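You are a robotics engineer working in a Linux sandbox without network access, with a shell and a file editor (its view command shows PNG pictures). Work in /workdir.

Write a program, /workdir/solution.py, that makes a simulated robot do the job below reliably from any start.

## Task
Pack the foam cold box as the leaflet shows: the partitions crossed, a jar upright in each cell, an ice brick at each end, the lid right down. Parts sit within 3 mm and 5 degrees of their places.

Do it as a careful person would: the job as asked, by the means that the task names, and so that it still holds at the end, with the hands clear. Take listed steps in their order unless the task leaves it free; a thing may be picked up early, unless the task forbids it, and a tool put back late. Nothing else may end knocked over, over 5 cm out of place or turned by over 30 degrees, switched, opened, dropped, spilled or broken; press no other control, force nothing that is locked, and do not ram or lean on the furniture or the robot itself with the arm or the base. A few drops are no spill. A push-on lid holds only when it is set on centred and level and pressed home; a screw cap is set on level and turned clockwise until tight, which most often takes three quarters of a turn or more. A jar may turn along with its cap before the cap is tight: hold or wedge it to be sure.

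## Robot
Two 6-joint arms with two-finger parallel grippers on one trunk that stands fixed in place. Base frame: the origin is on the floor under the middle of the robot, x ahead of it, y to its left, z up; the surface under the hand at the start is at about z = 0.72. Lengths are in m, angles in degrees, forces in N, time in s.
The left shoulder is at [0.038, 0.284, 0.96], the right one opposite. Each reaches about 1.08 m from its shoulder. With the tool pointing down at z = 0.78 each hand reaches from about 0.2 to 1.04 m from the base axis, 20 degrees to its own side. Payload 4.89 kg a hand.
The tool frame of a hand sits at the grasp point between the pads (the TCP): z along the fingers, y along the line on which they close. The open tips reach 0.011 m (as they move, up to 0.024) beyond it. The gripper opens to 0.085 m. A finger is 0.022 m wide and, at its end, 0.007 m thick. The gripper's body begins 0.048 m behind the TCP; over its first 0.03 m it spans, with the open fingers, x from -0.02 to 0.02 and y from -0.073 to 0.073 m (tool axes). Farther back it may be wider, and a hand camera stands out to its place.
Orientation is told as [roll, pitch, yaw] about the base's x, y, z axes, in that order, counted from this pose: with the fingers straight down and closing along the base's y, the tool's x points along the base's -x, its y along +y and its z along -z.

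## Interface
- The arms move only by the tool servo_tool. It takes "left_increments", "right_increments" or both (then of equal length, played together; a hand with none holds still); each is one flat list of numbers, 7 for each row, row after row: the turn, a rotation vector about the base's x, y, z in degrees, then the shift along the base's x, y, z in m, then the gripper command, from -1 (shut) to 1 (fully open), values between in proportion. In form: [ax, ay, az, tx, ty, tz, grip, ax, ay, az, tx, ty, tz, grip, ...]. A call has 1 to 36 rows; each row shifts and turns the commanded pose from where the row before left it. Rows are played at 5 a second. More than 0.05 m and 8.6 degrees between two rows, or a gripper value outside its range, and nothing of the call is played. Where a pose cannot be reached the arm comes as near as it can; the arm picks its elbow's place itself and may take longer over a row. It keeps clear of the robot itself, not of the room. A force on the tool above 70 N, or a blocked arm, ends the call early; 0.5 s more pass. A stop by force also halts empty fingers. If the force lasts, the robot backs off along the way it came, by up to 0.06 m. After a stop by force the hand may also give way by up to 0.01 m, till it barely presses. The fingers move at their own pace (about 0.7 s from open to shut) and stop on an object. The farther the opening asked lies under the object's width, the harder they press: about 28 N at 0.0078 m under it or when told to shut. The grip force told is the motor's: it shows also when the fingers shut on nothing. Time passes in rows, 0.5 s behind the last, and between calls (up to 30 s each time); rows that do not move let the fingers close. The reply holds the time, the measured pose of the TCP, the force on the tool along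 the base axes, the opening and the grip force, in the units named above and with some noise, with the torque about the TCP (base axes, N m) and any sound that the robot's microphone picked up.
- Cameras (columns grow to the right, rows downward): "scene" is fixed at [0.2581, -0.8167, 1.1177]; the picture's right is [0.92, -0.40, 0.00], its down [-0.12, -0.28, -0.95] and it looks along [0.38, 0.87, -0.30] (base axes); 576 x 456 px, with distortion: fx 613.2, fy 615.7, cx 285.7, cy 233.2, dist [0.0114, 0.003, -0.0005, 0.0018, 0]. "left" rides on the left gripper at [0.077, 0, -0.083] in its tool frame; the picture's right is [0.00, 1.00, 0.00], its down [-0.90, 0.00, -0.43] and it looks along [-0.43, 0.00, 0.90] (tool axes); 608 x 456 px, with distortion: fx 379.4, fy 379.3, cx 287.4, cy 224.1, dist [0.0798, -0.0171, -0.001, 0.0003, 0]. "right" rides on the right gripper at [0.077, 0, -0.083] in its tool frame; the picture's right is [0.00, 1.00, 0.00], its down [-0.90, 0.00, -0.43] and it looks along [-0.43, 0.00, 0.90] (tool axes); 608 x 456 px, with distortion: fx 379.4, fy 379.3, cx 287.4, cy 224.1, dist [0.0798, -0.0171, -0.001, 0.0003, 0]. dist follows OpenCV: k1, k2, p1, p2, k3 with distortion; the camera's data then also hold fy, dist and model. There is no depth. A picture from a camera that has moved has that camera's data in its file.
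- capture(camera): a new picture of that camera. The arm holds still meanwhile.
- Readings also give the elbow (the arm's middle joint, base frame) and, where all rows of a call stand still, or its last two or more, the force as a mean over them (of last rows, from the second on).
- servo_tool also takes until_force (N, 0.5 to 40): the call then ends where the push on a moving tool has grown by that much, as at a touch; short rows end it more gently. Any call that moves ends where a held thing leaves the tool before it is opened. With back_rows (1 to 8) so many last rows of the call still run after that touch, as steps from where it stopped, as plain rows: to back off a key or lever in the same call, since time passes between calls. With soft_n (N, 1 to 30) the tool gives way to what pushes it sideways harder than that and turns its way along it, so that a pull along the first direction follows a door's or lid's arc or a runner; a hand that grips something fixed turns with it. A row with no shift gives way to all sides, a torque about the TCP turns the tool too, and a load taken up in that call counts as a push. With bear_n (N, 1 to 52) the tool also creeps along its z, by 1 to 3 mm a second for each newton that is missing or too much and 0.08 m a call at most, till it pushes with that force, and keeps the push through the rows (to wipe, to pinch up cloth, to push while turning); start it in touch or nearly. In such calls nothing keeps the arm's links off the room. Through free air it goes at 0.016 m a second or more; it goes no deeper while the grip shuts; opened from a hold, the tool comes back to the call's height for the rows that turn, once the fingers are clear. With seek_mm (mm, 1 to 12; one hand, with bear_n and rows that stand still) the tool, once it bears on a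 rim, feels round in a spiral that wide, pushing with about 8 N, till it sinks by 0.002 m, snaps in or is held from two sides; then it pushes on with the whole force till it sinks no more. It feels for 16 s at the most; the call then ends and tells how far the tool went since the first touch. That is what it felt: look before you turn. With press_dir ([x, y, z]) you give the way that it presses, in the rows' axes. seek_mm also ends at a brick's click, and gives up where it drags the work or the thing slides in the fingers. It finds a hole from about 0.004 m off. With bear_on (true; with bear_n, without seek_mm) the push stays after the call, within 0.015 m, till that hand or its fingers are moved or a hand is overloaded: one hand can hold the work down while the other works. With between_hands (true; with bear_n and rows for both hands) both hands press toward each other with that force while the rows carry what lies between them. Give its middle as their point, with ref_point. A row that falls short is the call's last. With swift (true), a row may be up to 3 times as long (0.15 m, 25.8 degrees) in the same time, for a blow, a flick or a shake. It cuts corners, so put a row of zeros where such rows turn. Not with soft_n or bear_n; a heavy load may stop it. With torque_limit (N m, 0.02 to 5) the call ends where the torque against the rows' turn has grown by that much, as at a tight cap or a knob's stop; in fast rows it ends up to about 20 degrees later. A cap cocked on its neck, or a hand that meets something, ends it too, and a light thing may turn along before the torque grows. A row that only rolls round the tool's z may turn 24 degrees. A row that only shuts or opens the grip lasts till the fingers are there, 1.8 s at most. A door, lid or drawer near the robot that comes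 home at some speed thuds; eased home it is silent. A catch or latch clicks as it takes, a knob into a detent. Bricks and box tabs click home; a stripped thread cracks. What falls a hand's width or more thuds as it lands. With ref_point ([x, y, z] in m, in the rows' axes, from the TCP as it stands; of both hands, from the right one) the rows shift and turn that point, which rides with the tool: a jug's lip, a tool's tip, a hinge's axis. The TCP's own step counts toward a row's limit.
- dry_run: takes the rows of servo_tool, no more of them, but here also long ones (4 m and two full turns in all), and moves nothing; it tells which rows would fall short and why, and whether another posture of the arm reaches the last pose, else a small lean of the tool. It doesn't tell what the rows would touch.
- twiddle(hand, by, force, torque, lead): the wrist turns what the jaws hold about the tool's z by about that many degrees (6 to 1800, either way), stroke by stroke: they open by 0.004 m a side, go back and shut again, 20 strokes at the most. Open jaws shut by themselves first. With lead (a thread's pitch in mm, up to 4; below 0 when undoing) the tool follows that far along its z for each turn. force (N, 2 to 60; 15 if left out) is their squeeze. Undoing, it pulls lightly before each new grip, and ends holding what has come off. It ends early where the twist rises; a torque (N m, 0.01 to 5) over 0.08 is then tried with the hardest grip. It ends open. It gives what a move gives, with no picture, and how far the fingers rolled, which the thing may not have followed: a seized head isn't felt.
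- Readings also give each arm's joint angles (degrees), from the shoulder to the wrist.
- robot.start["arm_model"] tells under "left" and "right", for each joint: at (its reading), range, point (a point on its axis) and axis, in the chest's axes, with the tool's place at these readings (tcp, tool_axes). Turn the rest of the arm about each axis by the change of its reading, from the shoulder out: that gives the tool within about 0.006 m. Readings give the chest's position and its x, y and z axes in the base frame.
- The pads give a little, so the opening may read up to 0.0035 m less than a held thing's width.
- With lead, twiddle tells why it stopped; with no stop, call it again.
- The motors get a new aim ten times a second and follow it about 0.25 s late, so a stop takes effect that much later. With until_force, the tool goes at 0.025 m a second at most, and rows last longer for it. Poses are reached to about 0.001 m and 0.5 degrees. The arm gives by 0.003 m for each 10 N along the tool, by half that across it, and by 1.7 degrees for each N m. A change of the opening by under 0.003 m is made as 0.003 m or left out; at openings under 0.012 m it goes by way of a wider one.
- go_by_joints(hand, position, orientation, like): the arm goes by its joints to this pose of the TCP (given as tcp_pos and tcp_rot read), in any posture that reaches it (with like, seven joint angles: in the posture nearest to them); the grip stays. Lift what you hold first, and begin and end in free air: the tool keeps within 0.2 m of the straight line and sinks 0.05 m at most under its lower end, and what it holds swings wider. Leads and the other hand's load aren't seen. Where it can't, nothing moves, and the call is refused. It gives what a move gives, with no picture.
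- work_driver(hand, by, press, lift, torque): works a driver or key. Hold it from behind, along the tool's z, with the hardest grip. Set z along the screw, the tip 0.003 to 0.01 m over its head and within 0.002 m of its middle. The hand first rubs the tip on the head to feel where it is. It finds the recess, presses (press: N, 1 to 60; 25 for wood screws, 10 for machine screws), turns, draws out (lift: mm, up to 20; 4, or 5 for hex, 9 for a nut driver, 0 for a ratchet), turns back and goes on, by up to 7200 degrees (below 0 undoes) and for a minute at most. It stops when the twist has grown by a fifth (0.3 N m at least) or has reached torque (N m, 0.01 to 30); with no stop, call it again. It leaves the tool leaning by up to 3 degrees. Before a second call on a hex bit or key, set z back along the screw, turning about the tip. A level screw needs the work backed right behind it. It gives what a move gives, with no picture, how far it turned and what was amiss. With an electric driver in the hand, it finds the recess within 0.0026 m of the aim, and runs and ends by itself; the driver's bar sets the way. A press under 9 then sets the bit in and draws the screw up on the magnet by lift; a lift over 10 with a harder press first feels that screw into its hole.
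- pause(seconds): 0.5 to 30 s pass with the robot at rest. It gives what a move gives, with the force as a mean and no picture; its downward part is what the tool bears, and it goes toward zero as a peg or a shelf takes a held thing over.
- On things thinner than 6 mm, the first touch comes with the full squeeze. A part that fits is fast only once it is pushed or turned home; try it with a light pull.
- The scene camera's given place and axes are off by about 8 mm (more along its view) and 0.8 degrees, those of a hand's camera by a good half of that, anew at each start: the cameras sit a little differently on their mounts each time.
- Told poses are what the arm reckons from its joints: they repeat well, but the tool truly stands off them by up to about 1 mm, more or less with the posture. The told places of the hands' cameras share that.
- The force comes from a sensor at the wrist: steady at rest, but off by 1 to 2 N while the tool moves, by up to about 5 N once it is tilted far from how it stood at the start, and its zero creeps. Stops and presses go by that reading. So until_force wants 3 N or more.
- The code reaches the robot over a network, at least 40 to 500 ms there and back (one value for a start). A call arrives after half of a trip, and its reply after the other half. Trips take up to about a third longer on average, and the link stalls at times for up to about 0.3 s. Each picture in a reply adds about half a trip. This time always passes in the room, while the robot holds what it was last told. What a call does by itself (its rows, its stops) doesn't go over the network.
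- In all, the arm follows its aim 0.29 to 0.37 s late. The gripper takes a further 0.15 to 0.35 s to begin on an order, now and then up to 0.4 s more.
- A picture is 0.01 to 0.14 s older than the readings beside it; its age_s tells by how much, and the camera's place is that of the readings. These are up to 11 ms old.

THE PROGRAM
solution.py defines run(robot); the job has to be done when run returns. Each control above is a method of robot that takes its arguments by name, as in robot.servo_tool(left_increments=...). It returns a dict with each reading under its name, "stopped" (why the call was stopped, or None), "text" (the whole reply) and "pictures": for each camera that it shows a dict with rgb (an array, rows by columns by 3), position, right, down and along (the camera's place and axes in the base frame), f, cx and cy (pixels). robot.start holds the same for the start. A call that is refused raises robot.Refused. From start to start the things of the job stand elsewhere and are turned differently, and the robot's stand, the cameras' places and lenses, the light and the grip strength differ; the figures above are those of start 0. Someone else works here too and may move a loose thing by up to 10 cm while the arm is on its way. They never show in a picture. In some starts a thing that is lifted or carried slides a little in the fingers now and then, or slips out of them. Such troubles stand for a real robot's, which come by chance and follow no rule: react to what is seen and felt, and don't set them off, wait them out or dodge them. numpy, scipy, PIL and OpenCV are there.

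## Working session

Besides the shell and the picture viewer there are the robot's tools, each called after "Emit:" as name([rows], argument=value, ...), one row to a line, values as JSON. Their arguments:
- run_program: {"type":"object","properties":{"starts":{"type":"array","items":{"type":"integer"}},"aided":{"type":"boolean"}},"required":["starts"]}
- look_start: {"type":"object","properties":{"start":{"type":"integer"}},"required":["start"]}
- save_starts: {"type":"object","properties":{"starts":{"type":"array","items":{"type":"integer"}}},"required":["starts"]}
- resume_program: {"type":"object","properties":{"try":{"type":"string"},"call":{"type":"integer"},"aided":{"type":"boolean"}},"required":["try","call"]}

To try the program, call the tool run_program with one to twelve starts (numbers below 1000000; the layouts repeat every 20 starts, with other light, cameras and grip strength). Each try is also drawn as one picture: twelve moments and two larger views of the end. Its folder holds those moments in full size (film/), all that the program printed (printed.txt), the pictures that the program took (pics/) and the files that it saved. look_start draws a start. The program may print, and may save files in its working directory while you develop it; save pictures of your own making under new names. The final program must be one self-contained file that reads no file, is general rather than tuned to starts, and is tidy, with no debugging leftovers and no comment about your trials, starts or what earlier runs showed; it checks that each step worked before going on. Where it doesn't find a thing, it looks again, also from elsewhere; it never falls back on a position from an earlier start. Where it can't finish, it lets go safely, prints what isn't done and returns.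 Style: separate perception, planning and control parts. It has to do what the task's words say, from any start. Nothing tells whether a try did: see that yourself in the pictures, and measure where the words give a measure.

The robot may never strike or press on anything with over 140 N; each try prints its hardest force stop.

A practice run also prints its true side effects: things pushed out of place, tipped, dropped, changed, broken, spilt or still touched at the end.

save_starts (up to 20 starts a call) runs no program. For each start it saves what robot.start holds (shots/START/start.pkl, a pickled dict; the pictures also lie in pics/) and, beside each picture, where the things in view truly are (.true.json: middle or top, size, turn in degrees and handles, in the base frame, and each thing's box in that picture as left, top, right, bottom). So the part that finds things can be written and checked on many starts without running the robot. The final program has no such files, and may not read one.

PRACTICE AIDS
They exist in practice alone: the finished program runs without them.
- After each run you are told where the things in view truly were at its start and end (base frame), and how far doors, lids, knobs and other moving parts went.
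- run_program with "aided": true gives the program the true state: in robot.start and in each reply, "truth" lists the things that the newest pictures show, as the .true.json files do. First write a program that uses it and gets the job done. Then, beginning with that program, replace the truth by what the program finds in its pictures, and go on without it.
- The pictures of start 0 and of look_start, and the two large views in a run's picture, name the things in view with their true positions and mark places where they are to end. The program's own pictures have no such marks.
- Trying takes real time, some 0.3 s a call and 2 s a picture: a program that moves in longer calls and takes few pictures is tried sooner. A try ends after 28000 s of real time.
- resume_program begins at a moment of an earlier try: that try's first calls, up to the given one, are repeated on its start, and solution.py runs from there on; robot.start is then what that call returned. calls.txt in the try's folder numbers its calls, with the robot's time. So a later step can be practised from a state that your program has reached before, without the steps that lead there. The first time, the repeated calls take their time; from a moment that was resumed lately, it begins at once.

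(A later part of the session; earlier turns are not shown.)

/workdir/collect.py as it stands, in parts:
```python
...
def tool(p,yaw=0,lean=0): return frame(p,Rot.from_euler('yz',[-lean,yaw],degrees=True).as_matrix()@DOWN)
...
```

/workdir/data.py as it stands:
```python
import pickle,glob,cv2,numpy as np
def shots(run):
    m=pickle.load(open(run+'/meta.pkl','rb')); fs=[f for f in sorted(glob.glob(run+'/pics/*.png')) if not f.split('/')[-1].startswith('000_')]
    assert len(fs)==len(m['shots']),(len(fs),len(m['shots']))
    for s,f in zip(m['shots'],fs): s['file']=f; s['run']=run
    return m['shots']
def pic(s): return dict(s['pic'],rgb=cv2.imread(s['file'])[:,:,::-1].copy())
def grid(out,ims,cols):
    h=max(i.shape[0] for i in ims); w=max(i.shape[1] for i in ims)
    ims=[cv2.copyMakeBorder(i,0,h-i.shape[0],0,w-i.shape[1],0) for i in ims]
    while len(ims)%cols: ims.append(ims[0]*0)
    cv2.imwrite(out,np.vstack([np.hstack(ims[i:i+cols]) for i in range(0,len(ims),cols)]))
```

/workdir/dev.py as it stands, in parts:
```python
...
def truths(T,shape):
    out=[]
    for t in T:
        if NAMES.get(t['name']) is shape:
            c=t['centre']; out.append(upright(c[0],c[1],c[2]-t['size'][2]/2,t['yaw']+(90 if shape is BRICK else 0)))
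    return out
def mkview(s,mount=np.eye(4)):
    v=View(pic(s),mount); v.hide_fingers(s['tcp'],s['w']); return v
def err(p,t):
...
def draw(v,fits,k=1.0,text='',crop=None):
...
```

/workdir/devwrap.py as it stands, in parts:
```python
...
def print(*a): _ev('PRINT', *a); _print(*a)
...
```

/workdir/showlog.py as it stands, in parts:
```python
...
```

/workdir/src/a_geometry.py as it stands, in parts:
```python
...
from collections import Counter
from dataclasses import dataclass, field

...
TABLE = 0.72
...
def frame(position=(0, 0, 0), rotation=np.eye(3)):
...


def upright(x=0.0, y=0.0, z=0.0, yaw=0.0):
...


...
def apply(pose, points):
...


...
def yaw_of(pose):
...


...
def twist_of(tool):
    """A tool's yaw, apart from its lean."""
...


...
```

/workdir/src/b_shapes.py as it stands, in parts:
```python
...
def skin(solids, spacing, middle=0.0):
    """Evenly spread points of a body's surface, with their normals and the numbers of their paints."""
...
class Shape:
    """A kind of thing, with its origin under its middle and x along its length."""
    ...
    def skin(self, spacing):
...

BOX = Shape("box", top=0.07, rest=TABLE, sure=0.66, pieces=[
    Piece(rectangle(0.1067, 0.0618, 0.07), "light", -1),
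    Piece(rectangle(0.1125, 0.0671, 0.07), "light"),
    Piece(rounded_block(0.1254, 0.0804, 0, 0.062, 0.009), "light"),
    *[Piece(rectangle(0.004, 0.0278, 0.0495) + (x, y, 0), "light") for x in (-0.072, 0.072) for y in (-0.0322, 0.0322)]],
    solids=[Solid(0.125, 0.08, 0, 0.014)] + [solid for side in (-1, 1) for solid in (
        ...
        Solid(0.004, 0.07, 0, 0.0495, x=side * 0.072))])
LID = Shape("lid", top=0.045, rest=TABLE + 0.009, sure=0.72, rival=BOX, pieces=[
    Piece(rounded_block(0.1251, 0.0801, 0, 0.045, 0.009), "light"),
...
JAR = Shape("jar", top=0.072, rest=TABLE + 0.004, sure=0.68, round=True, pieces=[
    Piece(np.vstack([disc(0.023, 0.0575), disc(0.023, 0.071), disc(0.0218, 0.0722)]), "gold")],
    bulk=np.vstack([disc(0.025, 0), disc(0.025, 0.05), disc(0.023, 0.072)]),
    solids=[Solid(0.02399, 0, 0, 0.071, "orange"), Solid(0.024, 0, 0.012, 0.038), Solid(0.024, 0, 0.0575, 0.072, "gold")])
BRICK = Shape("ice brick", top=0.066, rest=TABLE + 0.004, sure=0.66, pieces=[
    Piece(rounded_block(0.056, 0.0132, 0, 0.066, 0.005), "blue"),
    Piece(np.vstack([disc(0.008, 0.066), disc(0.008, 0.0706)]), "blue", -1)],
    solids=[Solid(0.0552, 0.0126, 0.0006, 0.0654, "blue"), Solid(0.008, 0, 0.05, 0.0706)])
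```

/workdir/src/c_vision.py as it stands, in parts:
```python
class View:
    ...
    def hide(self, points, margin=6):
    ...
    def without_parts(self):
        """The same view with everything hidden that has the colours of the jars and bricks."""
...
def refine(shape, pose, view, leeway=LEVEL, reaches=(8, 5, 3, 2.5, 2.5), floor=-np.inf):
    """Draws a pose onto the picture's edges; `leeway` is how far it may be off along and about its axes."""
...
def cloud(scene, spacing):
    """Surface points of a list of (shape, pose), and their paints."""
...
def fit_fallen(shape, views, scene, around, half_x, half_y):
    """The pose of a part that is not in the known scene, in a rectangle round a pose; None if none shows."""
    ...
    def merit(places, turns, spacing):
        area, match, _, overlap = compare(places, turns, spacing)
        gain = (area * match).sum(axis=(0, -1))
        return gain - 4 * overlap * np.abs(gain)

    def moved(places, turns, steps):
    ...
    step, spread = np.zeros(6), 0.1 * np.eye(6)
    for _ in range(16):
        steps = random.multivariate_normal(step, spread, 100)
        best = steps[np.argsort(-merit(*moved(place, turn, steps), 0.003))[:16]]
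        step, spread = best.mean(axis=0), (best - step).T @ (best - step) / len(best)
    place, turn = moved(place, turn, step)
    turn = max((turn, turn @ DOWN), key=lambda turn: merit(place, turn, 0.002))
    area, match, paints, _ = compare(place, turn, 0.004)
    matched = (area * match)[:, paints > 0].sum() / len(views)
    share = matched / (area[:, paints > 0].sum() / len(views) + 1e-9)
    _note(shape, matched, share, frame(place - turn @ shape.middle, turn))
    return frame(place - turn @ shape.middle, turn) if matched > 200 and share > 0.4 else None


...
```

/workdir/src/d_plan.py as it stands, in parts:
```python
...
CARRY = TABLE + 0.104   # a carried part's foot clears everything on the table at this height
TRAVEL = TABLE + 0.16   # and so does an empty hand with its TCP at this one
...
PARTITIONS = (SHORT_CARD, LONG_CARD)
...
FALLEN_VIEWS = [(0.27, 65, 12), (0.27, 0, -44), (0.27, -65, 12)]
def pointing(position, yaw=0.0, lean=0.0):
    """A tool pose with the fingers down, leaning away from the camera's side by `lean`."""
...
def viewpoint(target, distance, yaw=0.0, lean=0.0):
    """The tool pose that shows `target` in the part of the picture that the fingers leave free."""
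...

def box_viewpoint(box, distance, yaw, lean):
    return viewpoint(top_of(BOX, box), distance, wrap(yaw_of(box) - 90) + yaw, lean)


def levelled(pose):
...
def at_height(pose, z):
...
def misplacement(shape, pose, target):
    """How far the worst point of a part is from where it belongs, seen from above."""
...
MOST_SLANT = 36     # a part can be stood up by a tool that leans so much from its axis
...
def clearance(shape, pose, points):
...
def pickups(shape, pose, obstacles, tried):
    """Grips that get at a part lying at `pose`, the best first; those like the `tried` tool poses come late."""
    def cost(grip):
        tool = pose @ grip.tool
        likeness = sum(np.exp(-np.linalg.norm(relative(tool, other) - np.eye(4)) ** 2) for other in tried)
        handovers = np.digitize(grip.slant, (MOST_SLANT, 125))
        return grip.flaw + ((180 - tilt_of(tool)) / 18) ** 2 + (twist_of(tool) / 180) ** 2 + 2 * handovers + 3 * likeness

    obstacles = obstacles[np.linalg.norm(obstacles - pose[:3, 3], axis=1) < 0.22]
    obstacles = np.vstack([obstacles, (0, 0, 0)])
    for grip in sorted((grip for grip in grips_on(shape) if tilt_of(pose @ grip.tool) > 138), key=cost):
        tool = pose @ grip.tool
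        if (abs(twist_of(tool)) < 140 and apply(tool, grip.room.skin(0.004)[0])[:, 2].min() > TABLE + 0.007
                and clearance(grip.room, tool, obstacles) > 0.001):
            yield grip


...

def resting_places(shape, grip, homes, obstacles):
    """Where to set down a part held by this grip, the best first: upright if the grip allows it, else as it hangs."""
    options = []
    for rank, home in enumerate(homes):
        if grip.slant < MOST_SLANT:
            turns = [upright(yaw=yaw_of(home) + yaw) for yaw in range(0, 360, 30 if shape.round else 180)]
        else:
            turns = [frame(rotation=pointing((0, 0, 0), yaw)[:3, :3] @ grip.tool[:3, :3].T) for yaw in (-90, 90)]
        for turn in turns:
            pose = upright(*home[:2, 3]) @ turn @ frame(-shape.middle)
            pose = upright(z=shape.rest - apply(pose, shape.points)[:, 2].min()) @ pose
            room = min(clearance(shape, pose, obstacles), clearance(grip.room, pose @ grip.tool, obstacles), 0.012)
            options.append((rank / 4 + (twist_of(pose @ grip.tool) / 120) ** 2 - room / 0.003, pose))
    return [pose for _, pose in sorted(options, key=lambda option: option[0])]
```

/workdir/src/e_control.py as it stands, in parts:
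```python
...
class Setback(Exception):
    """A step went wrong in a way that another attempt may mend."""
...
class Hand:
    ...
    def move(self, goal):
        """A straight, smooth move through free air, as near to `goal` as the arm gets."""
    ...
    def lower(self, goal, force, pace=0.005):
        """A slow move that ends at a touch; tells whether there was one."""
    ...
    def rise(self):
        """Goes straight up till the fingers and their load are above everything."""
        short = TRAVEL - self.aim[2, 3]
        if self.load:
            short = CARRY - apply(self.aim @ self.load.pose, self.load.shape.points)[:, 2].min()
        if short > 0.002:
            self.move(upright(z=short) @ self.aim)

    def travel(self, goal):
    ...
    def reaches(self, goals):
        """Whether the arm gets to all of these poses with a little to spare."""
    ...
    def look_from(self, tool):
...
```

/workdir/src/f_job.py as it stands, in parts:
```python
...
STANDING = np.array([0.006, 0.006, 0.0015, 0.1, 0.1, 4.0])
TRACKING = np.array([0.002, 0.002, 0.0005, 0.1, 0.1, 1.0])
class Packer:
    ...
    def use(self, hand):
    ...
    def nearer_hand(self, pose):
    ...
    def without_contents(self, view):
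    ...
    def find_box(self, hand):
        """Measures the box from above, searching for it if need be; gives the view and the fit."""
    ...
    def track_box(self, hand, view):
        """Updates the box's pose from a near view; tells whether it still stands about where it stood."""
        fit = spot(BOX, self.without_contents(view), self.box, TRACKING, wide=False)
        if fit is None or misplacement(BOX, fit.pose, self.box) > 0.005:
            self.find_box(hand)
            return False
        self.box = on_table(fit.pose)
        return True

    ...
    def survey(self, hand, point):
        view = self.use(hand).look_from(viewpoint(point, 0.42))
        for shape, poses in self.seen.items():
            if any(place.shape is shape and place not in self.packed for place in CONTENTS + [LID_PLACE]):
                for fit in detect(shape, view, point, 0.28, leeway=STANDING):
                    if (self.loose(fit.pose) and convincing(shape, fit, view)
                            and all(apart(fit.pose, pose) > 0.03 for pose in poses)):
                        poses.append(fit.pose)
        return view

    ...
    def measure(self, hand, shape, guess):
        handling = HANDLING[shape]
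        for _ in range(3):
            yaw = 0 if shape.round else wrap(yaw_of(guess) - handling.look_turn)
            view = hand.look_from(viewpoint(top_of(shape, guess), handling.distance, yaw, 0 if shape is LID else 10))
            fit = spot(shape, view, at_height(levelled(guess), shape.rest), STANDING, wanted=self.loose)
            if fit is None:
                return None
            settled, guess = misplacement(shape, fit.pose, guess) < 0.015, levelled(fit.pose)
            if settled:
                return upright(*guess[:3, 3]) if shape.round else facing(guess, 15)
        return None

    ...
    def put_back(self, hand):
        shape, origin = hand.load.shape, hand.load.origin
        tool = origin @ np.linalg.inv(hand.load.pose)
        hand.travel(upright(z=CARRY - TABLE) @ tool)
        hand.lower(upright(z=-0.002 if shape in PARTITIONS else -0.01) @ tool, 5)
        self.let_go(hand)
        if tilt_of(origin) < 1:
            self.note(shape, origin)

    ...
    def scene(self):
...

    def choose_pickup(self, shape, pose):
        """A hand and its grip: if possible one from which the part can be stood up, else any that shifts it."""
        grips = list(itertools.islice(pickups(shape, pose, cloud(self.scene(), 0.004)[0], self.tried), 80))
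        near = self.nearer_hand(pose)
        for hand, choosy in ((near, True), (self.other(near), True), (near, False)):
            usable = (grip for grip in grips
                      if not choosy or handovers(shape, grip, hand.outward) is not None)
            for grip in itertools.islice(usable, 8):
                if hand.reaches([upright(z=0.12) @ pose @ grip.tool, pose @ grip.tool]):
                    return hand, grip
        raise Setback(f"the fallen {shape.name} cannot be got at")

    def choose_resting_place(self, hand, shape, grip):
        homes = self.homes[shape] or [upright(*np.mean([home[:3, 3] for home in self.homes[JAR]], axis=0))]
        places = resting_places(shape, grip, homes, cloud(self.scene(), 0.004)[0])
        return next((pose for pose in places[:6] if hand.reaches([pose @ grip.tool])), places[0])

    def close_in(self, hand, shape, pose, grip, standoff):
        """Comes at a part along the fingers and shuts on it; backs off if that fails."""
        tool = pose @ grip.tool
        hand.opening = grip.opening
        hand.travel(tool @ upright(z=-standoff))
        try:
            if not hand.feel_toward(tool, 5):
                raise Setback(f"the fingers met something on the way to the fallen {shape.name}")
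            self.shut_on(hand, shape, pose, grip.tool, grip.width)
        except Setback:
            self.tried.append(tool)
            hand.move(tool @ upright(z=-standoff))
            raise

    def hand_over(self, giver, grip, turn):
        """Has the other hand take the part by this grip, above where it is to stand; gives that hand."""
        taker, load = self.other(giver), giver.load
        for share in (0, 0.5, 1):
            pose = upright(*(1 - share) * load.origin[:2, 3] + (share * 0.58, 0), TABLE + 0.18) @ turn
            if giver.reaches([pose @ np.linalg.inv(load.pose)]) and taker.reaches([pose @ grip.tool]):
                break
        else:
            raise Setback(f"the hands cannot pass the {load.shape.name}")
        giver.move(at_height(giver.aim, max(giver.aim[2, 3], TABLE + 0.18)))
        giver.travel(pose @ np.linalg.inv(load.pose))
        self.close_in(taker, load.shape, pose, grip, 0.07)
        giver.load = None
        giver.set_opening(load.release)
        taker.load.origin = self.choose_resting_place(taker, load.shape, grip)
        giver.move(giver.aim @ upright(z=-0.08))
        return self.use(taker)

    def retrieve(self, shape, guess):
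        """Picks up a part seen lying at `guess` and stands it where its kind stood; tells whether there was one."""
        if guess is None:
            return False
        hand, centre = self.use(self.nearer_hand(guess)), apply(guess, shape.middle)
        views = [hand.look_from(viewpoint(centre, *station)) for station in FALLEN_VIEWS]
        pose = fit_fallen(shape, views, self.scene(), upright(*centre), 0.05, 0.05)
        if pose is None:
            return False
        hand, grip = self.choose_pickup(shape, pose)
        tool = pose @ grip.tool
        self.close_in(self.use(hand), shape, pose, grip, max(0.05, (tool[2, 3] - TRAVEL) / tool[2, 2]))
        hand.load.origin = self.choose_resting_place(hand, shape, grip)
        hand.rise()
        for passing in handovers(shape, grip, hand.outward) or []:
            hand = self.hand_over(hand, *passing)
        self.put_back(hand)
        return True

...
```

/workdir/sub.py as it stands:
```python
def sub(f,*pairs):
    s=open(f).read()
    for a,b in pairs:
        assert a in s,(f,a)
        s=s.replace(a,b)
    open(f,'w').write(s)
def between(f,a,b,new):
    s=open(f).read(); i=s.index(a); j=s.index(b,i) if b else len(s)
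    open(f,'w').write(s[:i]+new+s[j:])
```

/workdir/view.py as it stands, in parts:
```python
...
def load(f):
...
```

View /workdir/tmp/g.png

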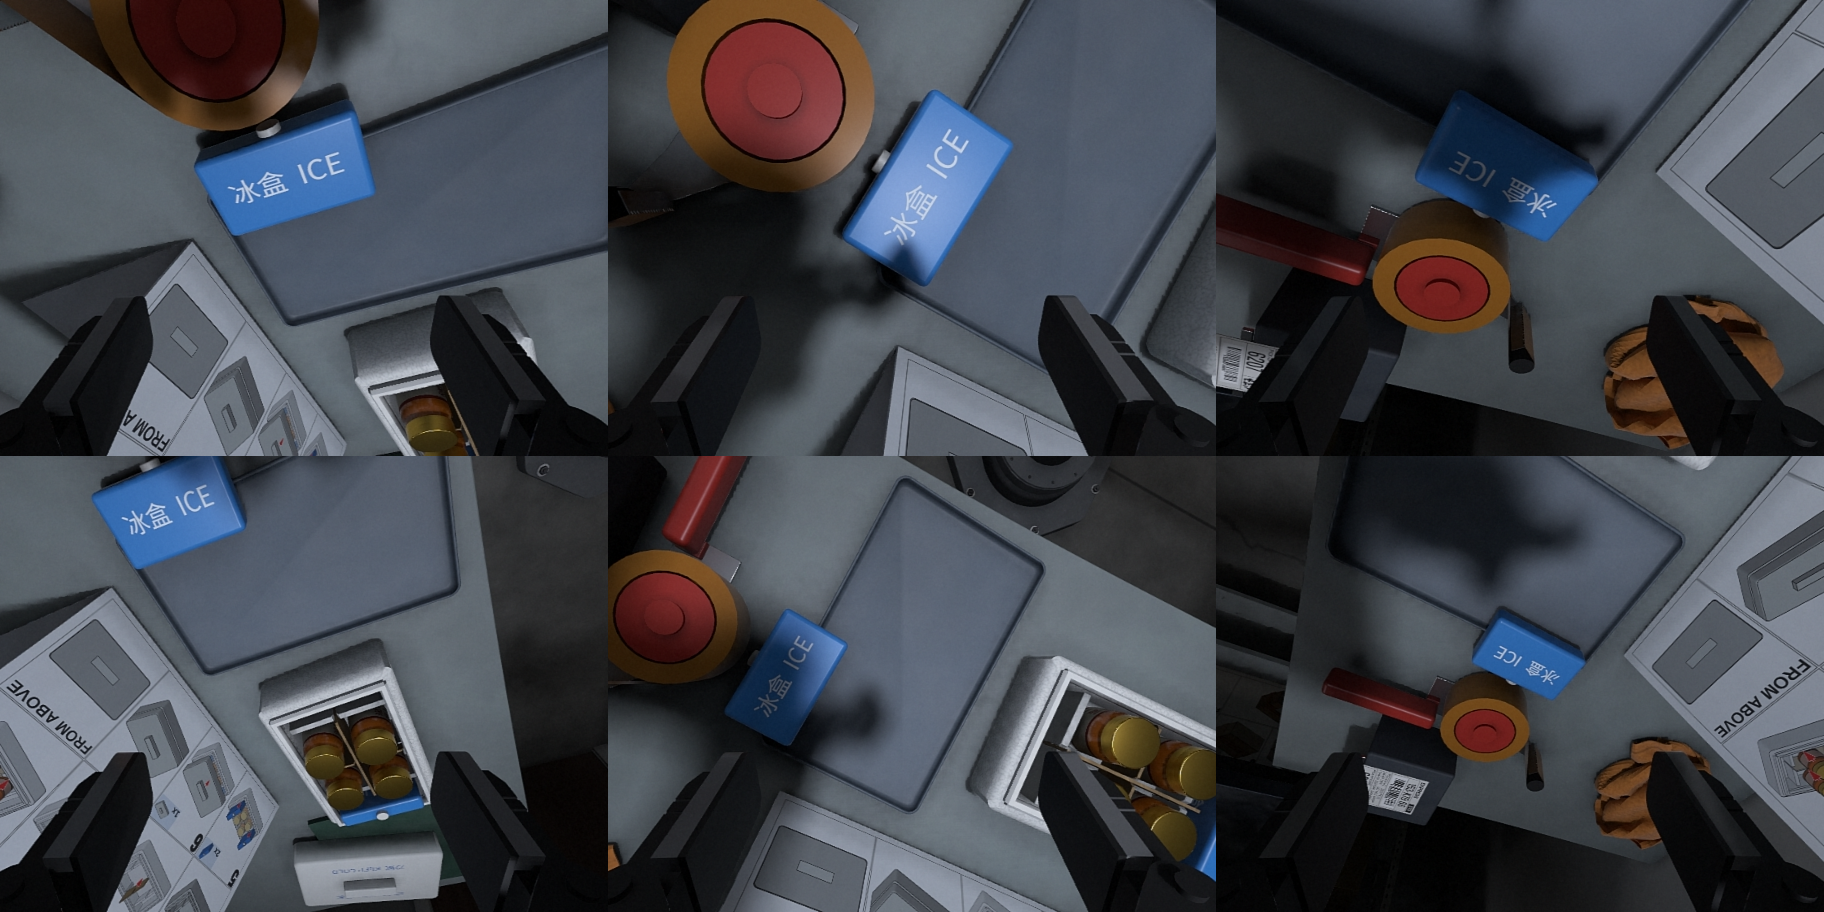

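```bash
cd /workdir && cat > t18.py <<'E'
from dev import *
S=shots('runs/016_start43'); ims=[]
for i in (68,70,78):
    s=S[i]; v=mkview(s,s['mount'])
    if s['load']:
        pts=apply(s['tcp']@s['load'][1],BRICK.points); v.hide(np.vstack([pts,pts-(0,0,.008)]))
    v=v.without_parts()
    for t in truths(s['truth'],JAR):
        pts=apply(t,JAR.points); pts[:,2]=np.maximum(pts[:,2],TABLE+BOX.top); v.hide(pts,margin=2)
    f=refine(BOX,s['box'],v,(0.002, 0.002, 0.0005, 0.1, 0.1, 1.0),(5,3,2.5,2.5))
    print(i,s['name'],f.visible,f.support,f.weakest,err(f.pose,truths(s['truth'],BOX)[0]))
    ims.append(draw(v,[f],1.0))
    ims.append(cv2.imread(s['file']))
grid('tmp/g.png',ims[::2]+ims[1::2],3)
E
python3 t18.py; python3 showlog.py runs/016_start43 100 147 '^   \[' | grep -v ' dry ' | cut -c1-200 | grep -v packed | tail -30
```

```text
68 insert/look 0.305168986083499 0.6449511400651465 0.6227858886068495 [0.5 0.3 0.  0.  0. ]
70 insert/look 0.32772277227722774 0.6253776435045317 0.5800044749566023 [ 0.1  0.4 -0.1  0.   0. ]
78 insert/look 0.3404255319148936 0.6160714285714286 0.5757093789760741 [0.2 0.8 0.  0.  0. ]
   [55] refine grasp jar v1.00 s0.92 w0.90 err [-0.0, -0.2, 0.1, 0.0]
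   [56] held jar v0.61 s1.00 w1.00 err [-0.9, -0.1, 1.8, 0.0] tilt 0.2
   [56] spot insert/track_box box v0.62 s0.75 w0.68 err [0.5, 0.2, 0.3, -0.0]
   [57] clings False
   [58] spot look_into_box/find_box box v0.96 s0.89 w0.84 err [0.5, 0.4, -0.1, 0.0]
   [59] spot look_into_box box v0.77 s0.87 w0.84 err [0.4, 0.2, 0.3, 0.0]
   [60] spot look_into_box box v0.78 s0.84 w0.81 err [0.5, 0.4, 0.1, 0.0]
   [60] consensus jar 3 [(-36.2, 28.3), (-34.9, 29.9), (-34.5, 29.7)] True
   [60] consensus jar 3 [(37.2, 29.4), (35.9, 30.7), (36.5, 31.7)] True
   [60] consensus jar 3 [(-35.2, -31.7), (-35.6, -31.6), (-35.1, -31.8)] True
   [60] consensus jar 3 [(34.5, -31.2), (33.9, -31.1), (34.4, -31.4)] True
   [61] spot take/measure ice brick v1.00 s0.97 w0.97 err [0.1, -0.8, 0.3, 0.4]
   [62] refine grasp ice brick v1.00 s0.88 w0.85 err [-0.2, -0.6, 0.5, -0.0]
   [62] PRINT Setback-dropper ice brick insert/move/play/servo_tool 0 19
   [62] PRINT Setback: the ice brick slipped out of the fingers.
   [63] spot look_into_box/find_box box v0.96 s0.88 w0.81 err [0.4, 0.5, -0.0, 0.0]
   [64] spot look_into_box box v0.77 s0.87 w0.83 err [0.2, 0.2, 0.1, 0.0]
   [65] spot look_into_box box v0.78 s0.85 w0.81 err [0.3, 0.5, 0.1, 0.0]
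   [65] consensus jar 3 [(-36.3, 28.3), (-35.0, 29.9), (-34.3, 29.8)] True
   [65] consensus jar 3 [(37.4, 29.6), (35.8, 31.0), (36.4, 31.7)] True
   [65] consensus jar 3 [(-35.2, -31.9), (-35.6, -31.8), (-35.2, -31.8)] True
   [65] consensus jar 3 [(34.7, -31.3), (33.7, -31.2), (34.4, -31.3)] True
   [66] spot take/measure ice brick v1.00 s1.00 w1.00 err [0.4, -0.9, -0.0, 0.3]
   [67] refine grasp ice brick v1.00 s0.87 w0.84 err [0.2, -0.8, 0.1, -0.1]
   [68] held ice brick v0.53 s0.89 w0.85 err [-0.4, -0.6, -0.2, 0.7] tilt 0.9
   [68] spot insert/track_box box None
   [69] spot insert/track_box/find_box box v0.88 s0.90 w0.83 err [0.5, 0.4, -0.1, 0.0]
   [70] held ice brick v0.54 s0.85 w0.80 err [-0.2, -0.4, 0.2, 1.0] tilt 0.3
   [70] spot insert/track_box box None
   [71] spot insert/track_box/find_box box v0.88 s0.86 w0.75 err [0.5, 0.3, -0.1, 0.1]
```

View /workdir/tmp/g.png

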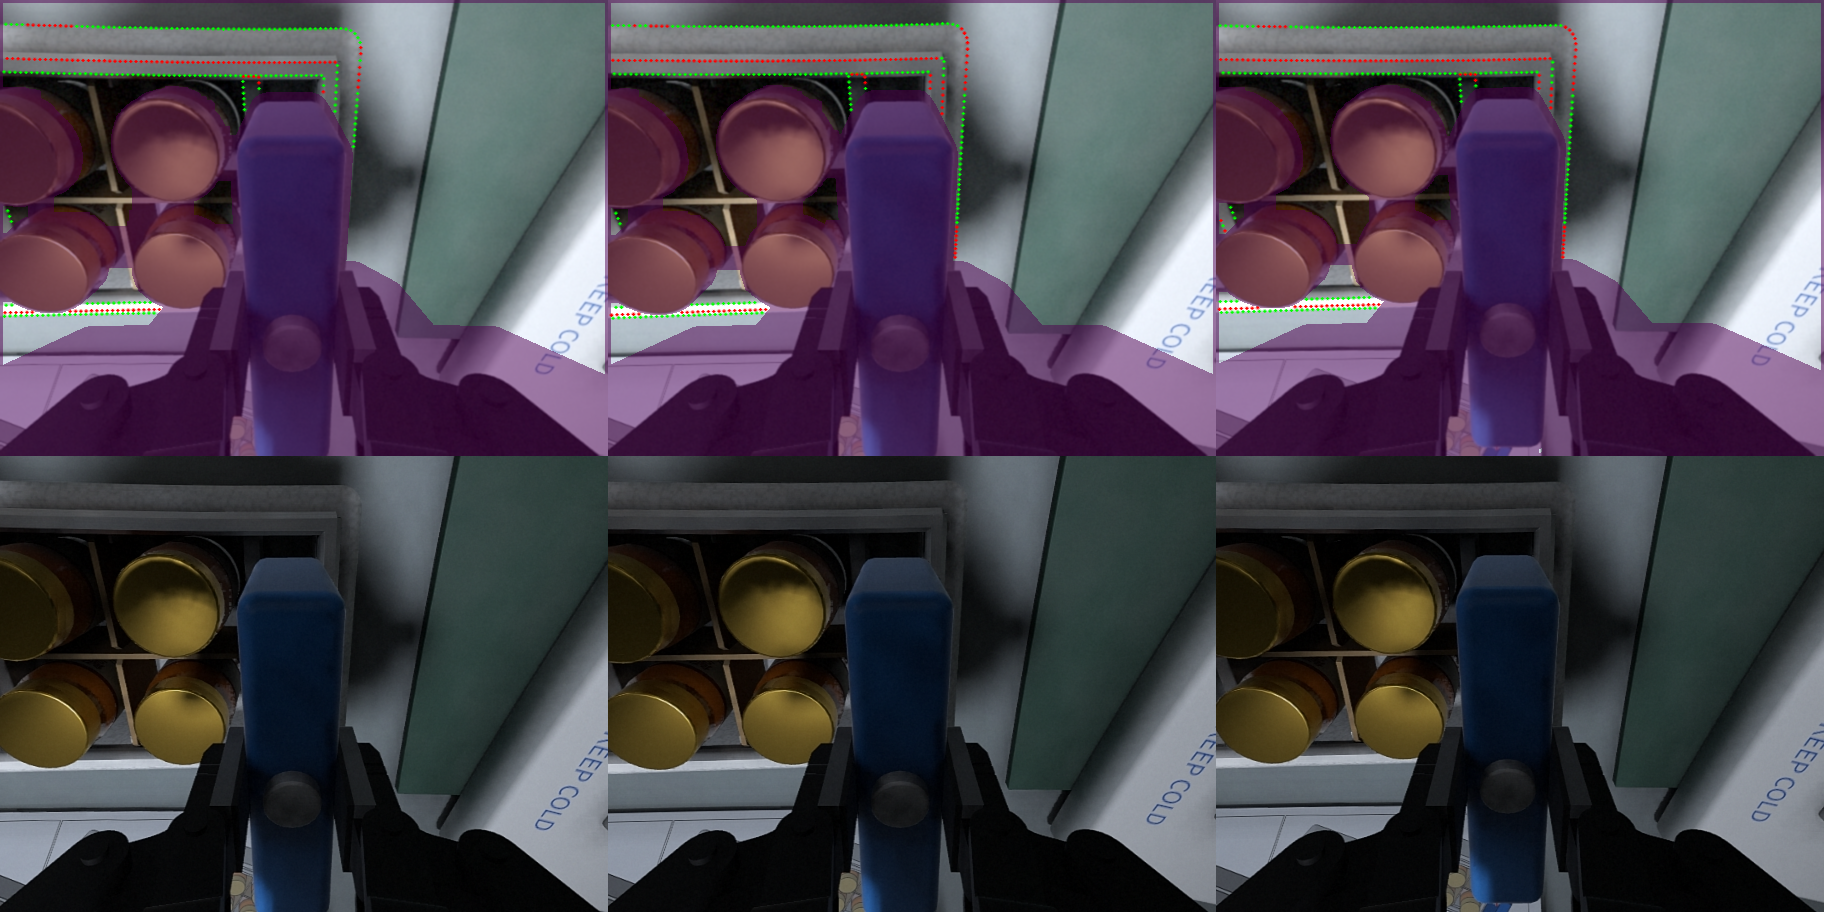

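```bash
cd /workdir && ls shots/0 shots/0/pics; cat > t19.py <<'E'
import json,glob,cv2,numpy as np
from data import grid
ims=[]
for s in range(20):
    T={}
    for f in glob.glob(f'shots/{s}/**/*.true.json',recursive=True)+glob.glob(f'shots/{s+40}/**/*.true.json',recursive=True)[:0]:
        d=json.load(open(f)); d=d if isinstance(d,list) else d.get('things',d.get('truth',d))
        for t in d:
            if 'centre' in t: T[(t['name'],tuple(t['centre']))]=t
    im=np.full((260,440,3),255,np.uint8)
    P=lambda x,y:(int(220-y*330),int(260-(x-.3)*330))
    for t in T.values():
        c=t['centre']; a=np.radians(t.get('yaw',0) or 0); w,h=t['size'][0]/2,t['size'][1]/2
        pts=np.array([P(c[0]+u*np.cos(a)-v*np.sin(a),c[1]+u*np.sin(a)+v*np.cos(a)) for u,v in((-w,-h),(w,-h),(w,h),(-w,h))])
        cv2.polylines(im,[pts],True,(0,0,200) if 'cold box' in t['name'] else (0,0,0))
        if 'cold box' in t['name']:
            for dy in(-.07,0,.07): cv2.circle(im,P(c[0]-.165,c[1]+dy),8,(0,160,0))
            print(s,c,t['yaw'])
    cv2.putText(im,str(s),(3,14),0,.5,(255,0,0)); ims.append(im)
grid('tmp/g.png',ims,4)
E
python3 t19.py
```

```text
shots/0:
pics
start.pkl

shots/0/pics:
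000_left.json
000_left.png
000_left.true.json
000_right.json
000_right.png
000_right.true.json
000_scene.json
000_scene.png
000_scene.true.json
0 [0.659, -0.045, 0.755] -90.0
1 [0.7, -0.04, 0.755] -90.0
2 [0.742, -0.091, 0.755] -91.0
3 [0.75, 0.06, 0.755] -90.0
4 [0.757, 0.059, 0.755] -83.0
5 [0.74, 0.009, 0.755] -122.0
6 [0.7, 0.101, 0.755] -90.0Traceback (most recent call last):
  File "/workdir/t19.py", line 13, in <module>
    c=t['centre']; a=np.radians(t.get('yaw',0) or 0); w,h=t['size'][0]/2,t['size'][1]/2
                                                          ~^^^^^^^^
KeyError: 'size'
```

View /workdir/tmp/g.png

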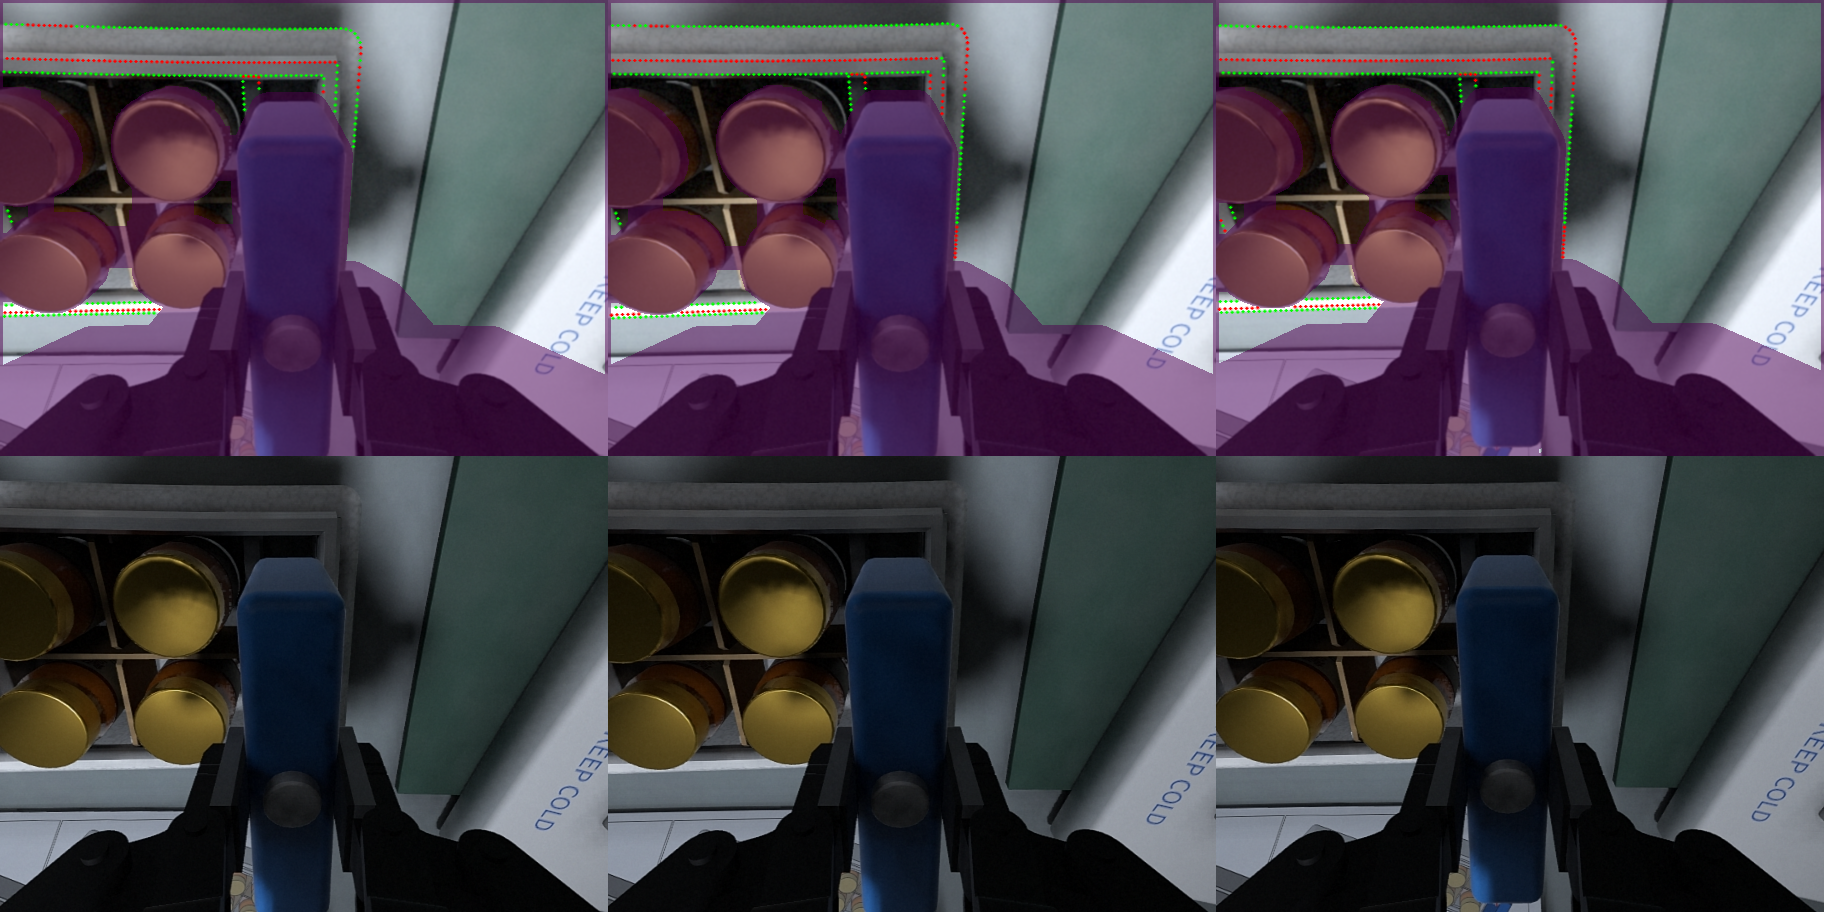

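```bash
cd /workdir && sed -i "s/if 'centre' in t: T/if 'centre' in t and 'size' in t: T/" t19.py && python3 t19.py | tr '\n' ';'
```

```text
0 [0.659, -0.045, 0.755] -90.0;1 [0.7, -0.04, 0.755] -90.0;2 [0.742, -0.091, 0.755] -91.0;3 [0.75, 0.06, 0.755] -90.0;4 [0.757, 0.059, 0.755] -83.0;5 [0.74, 0.009, 0.755] -122.0;6 [0.7, 0.101, 0.755] -90.0;7 [0.72, 0.003, 0.755] -81.0;8 [0.724, -0.045, 0.755] -89.0;9 [0.78, 0.05, 0.755] -79.0;9 [1.026, 0.007, 0.853] -88.0;10 [0.682, -0.051, 0.755] -99.0;11 [0.735, -0.044, 0.755] -87.0;12 [0.691, -0.043, 0.755] -90.0;13 [0.706, 0.009, 0.755] -83.0;14 [0.662, -0.053, 0.755] -90.0;15 [0.709, -0.042, 0.755] -86.0;16 [0.718, -0.042, 0.755] -90.0;17 [0.7, -0.04, 0.755] -90.0;18 [0.738, 0.055, 0.755] -109.0;19 [0.686, -0.044, 0.755] -111.0;
```

View /workdir/tmp/g.png

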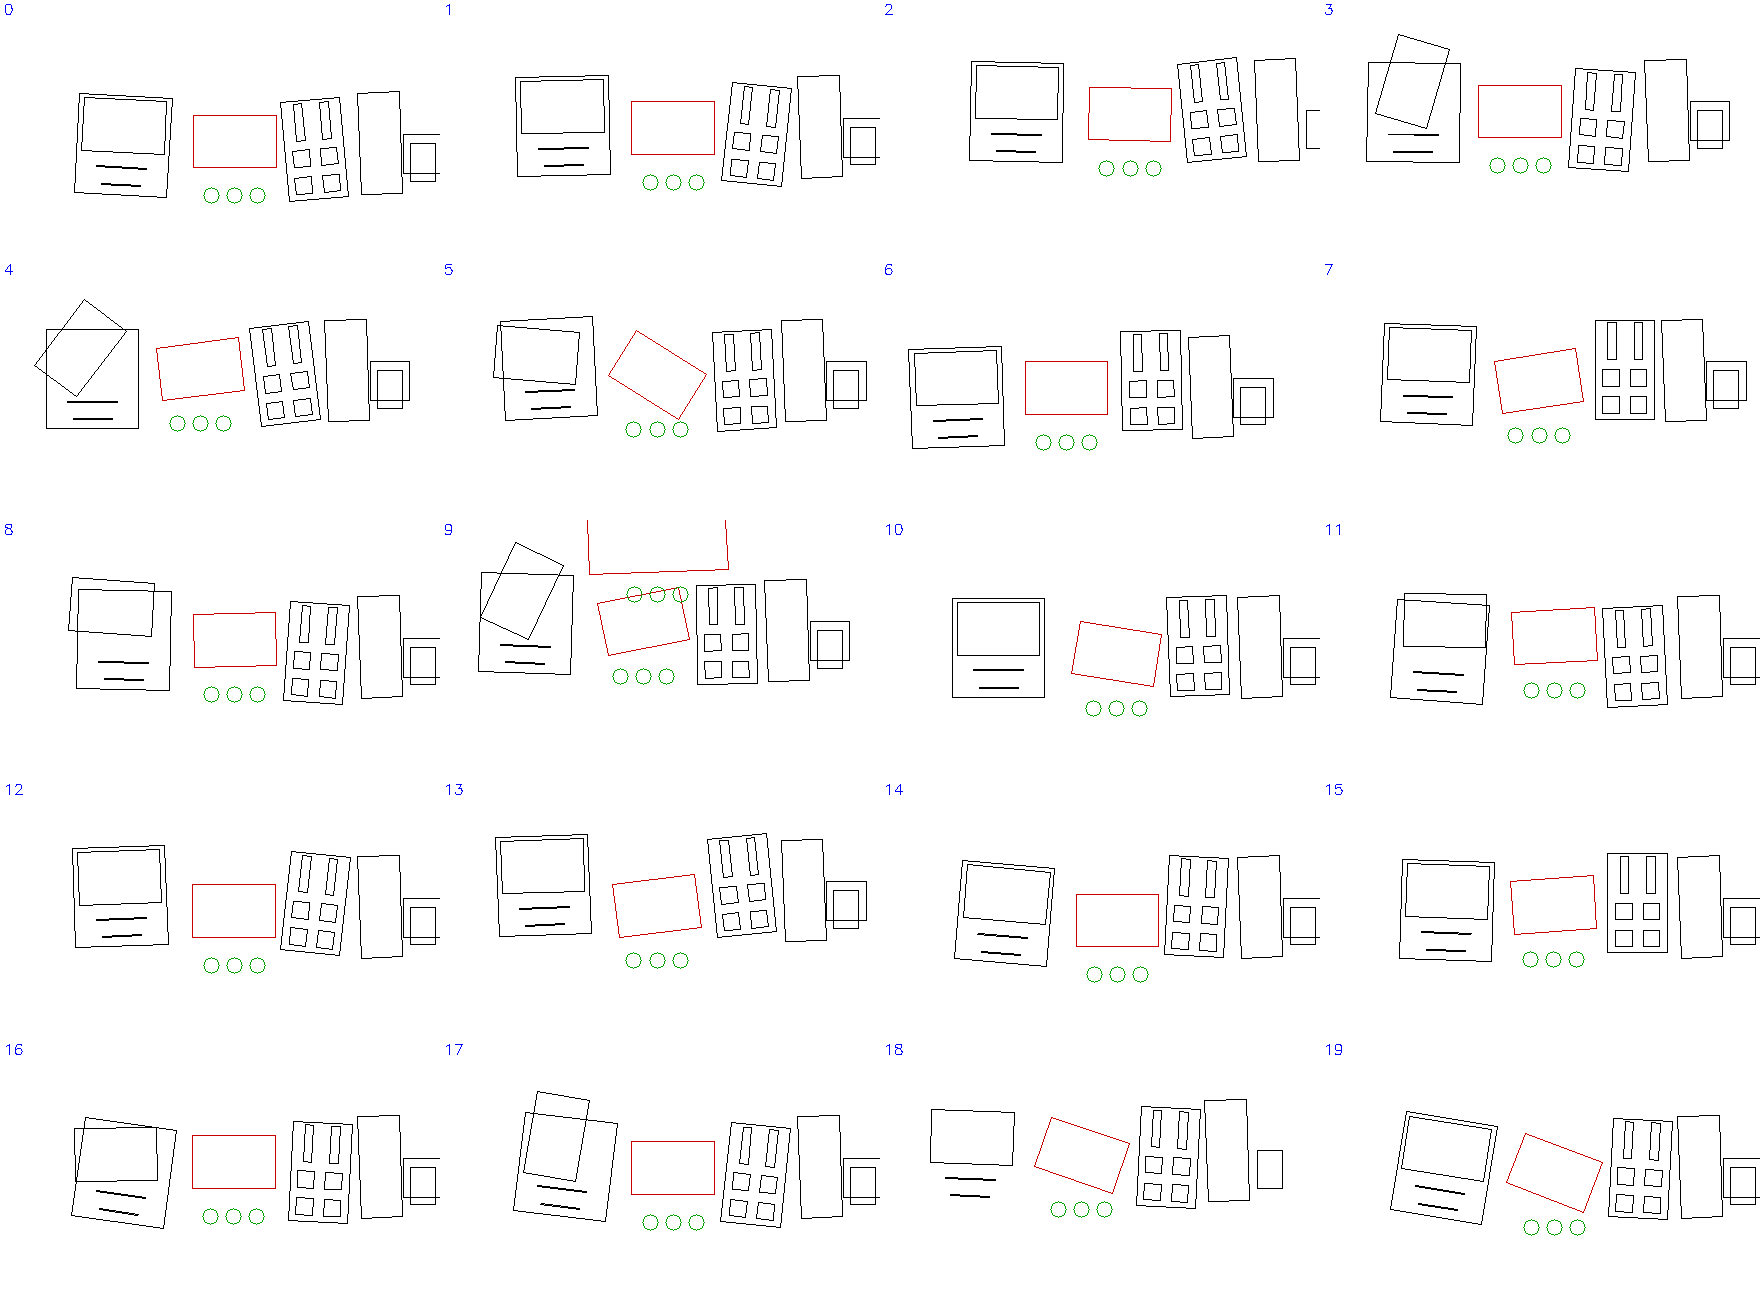

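```bash
cd /workdir && cp -r src tmp/src_016 && cat > tmp/e1.py <<'E'
from sub import *
sub('src/a_geometry.py',("from dataclasses import dataclass, field","from dataclasses import dataclass, field, replace"))
sub('src/b_shapes.py',('LID = Shape("lid"','SHADED_BOX = replace(BOX, sure=0.54)     # as seen from close by, in the shadow of the hand\nLID = Shape("lid"'))
sub('src/c_vision.py',
("        return gain - 4 * overlap * np.abs(gain)\n","        return gain - (4 * overlap + 0.8 * (places[..., 2] - TABLE)) * np.abs(gain)\n"),
("""    matched = (area * match)[:, paints > 0].sum() / len(views)
    share = matched / (area[:, paints > 0].sum() / len(views) + 1e-9)
""","""    matched = (area * match)[:, paints > 0].sum(axis=1)
    matched, share = np.median([matched, matched / (area[:, paints > 0].sum(axis=1) + 1e-9)], axis=1)
"""))
sub('src/d_plan.py',
("""        if (abs(twist_of(tool)) < 140 and apply(tool, grip.room.skin(0.004)[0])[:, 2].min() > TABLE + 0.007
""","""        if (abs(twist_of(tool)) < 176 and apply(tool, grip.room.skin(0.004)[0])[:, 2].min() > TABLE + 0.007
"""))
between('src/d_plan.py','def resting_places(',None,'''def resting_places(shape, grip, spots, obstacles):
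    """Poses in which to set a part down on these spots, the best first: upright if the grip allows, else as it hangs."""
    def option(spot, turn):
        pose = upright(*spot[:2, 3]) @ turn @ frame(-shape.middle)
        pose = upright(z=spot[2, 3] - foot_of(shape, pose)) @ pose
        room = min(clearance(shape, pose, obstacles), clearance(grip.room, pose @ grip.tool, obstacles), 0.02)
        return (twist_of(pose @ grip.tool) / 120) ** 2 - room / 0.003, pose

    options = []
    for rank, spot in enumerate(spots):
        if grip.slant < MOST_SLANT:
            turns = [upright(yaw=yaw_of(spot) + yaw) for yaw in range(0, 360, 30 if shape.round else 180)]
        else:
            turns = [frame(rotation=pointing((0, 0, 0), yaw)[:3, :3] @ grip.tool[:3, :3].T) for yaw in (-90, 90)]
        cost, pose = min((option(spot, turn) for turn in turns), key=lambda option: option[0])
        options.append((cost + rank / 8, pose))
    return [pose for _, pose in sorted(options, key=lambda option: option[0])]
''')
sub('src/d_plan.py',('def box_viewpoint(','''def foot_of(shape, pose):
    """The height of a thing's lowest point."""
    return apply(pose, shape.points)[:, 2].min()


def box_viewpoint('''))
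sub('src/e_control.py',("apply(self.aim @ self.load.pose, self.load.shape.points)[:, 2].min()","foot_of(self.load.shape, self.aim @ self.load.pose)"))
sub('src/f_job.py',
('''        """Updates the box's pose from a near view; tells whether it still stands about where it stood."""
        fit = spot(BOX, self.without_contents(view), self.box, TRACKING, wide=False)
        if fit is None or misplacement(BOX, fit.pose, self.box) > 0.005:
            self.find_box(hand)
            return False
''','''        """Updates the box's pose from a near view, else from above; tells whether it still stands where it stood."""
        before = self.box
        fit = spot(SHADED_BOX, self.without_contents(view), before, TRACKING, wide=False)
        if fit is None or misplacement(BOX, fit.pose, before) > 0.005:
            self.find_box(hand)
            return misplacement(BOX, self.box, before) < 0.002
'''),
("poses.append(fit.pose)\n","poses.append(at_height(levelled(fit.pose), shape.rest))\n"),
("spot(shape, view, at_height(levelled(guess), shape.rest), STANDING, wanted=self.loose)","spot(shape, view, guess, STANDING, wanted=self.loose)"),
('''        hand.travel(upright(z=CARRY - TABLE) @ tool)
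        hand.lower(upright(z=-0.002 if shape in PARTITIONS else -0.01) @ tool, 5)
''','''        foot = foot_of(shape, origin)
        hand.travel(upright(z=CARRY - foot) @ tool)
        hand.lower(upright(z=-0.002 if shape in PARTITIONS else TABLE - 0.006 - foot) @ tool, 5)
'''),
('''            for grip in itertools.islice(usable, 8):
                if hand.reaches(''','''            for grip in itertools.islice(usable, 8):
                if self.use(hand).reaches('''),
('''        taker.load.origin = self.choose_resting_place(taker, load.shape, grip)
        giver.move(giver.aim @ upright(z=-0.08))
        return self.use(taker)
''','''        giver.move(giver.aim @ upright(z=-0.08))
        self.choose_resting_place(self.use(taker), grip)
        return taker
'''),
('''        self.close_in(self.use(hand), shape, pose, grip, max(0.05, (tool[2, 3] - TRAVEL) / tool[2, 2]))
        hand.load.origin = self.choose_resting_place(hand, shape, grip)
        hand.rise()
''','''        self.close_in(hand, shape, pose, grip, max(0.05, (tool[2, 3] - TRAVEL) / tool[2, 2]))
        hand.rise()
        self.choose_resting_place(hand, grip)
'''),
('''        if guess is None:
            return False
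        hand, centre = self.use(self.nearer_hand(guess)), apply(guess, shape.middle)
        views = [hand.look_from(viewpoint(centre, *station)) for station in FALLEN_VIEWS]
        pose = fit_fallen(shape, views, self.scene(), upright(*centre), 0.05, 0.05)
        if pose is None:
''','''        pose = self.examine(shape, guess)
        if pose is None:
'''),
("and stands it where its kind stood; tells","and stands it up; tells"),
)
between('src/f_job.py','    def choose_resting_place(','    def close_in(','''    def free_spots(self, shape):
        """Where there is room for a part: where others were taken from, and between them in front of the box."""
        front = min(home[0, 3] for homes in self.homes.values() for home in homes)
        middle = np.mean([home[:3, 3] for home in self.homes[JAR]], axis=0)
        return [*self.homes[shape], upright(*middle),
                *[upright(front, self.box[1, 3] + y, TABLE, yaw) for y in (-0.04, 0.04) for yaw in (0, 90)]]

    def choose_resting_place(self, hand, grip):
        shape = hand.load.shape
        for pose in resting_places(shape, grip, self.free_spots(shape), cloud(self.scene(), 0.004)[0]):
            if hand.reaches([upright(z=CARRY - TABLE) @ pose @ grip.tool, pose @ grip.tool]):
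                hand.load.origin = pose
                return
        raise Setback(f"there is no room for the {shape.name}")

''')
sub('src/f_job.py',('    def choose_pickup(','''    def examine(self, shape, guess):
        """The pose of a part seen lying at about `guess`, from three sides; None if there is none."""
        for _ in range(2):
            if guess is not None:
                hand, centre = self.use(self.nearer_hand(guess)), apply(guess, shape.middle)
                views = [hand.look_from(viewpoint(centre, *station)) for station in FALLEN_VIEWS]
                guess = fit_fallen(shape, views, self.scene(), upright(*centre), 0.05, 0.05)
                if guess is not None and np.linalg.norm(apply(guess, shape.middle) - centre) < 0.05:
                    break
        return guess

    def choose_pickup('''))
E
python3 tmp/e1.py 2>&1 || PYTHONPATH=. python3 tmp/e1.py; ./build.sh dev 3; cat exp.sh; ls exp; cat t16.py
```

```text
1690 solution.py
#!/bin/bash
cd /workdir; cat src/[a-f]_*.py exp/$1.py > solution.py; python3 -c "import solution"
e1.py
e2.py
e3.py
e4.py
from t13 import *
def show(shape,pose,V,sc,half=75,k=3):
    ims=[]
    for v in V:
        tr=Traces(v,sc); p,n,pt=shape.skin(.003); P=apply(pose,p); a,m=tr.compare(P,n@pose[:3,:3].T,pt)
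        c=v.project(apply(pose,(0,0,.045))).astype(int); c=np.clip(c,half,(608-half,456-half)); o=c-half
        im=draw(v,[],k=k,crop=(*o,*(c+half)))
        for q,aa,mm,t in zip(v.project(P),a,m,pt):
            if aa>0: cv2.circle(im,tuple(((q-o+.5)*k).astype(int)),2 if t else 1,(0,255,0) if mm>.05 else (0,0,255) if mm<-.3 else (255,255,0),-1)
        ims.append(im)
    return ims
if __name__=='__main__':
  ims=[]
  S=shots('runs/011_start31'); Q=S[67:70]; V=[mkview(s,s['mount']) for s in Q]; box=truths(Q[0]['truth'],BOX)[0]
  for sh in (JAR,BRICK):
    T=[t for t in Q[0]['truth'] if NAMES.get(t['name']) is sh and np.linalg.norm(np.array(t['centre'][:2])-box[:2,3])<.1]
    ims+=show(sh,tpose(T[0],sh),V,scene_of(Q,T[0])[0],half=100 if sh is BRICK else 75,k=2.25 if sh is BRICK else 3)
  S=shots('runs/011_start34'); Q=S[53:56]; V=[mkview(s,s['mount']) for s in Q]; sc,st=scene_of(Q)
  ims+=show(JAR,frame(np.add(st[0]['centre'],(0,0,.036)),DOWN),V,sc)
  grid('tmp/a.png',ims,3)
```

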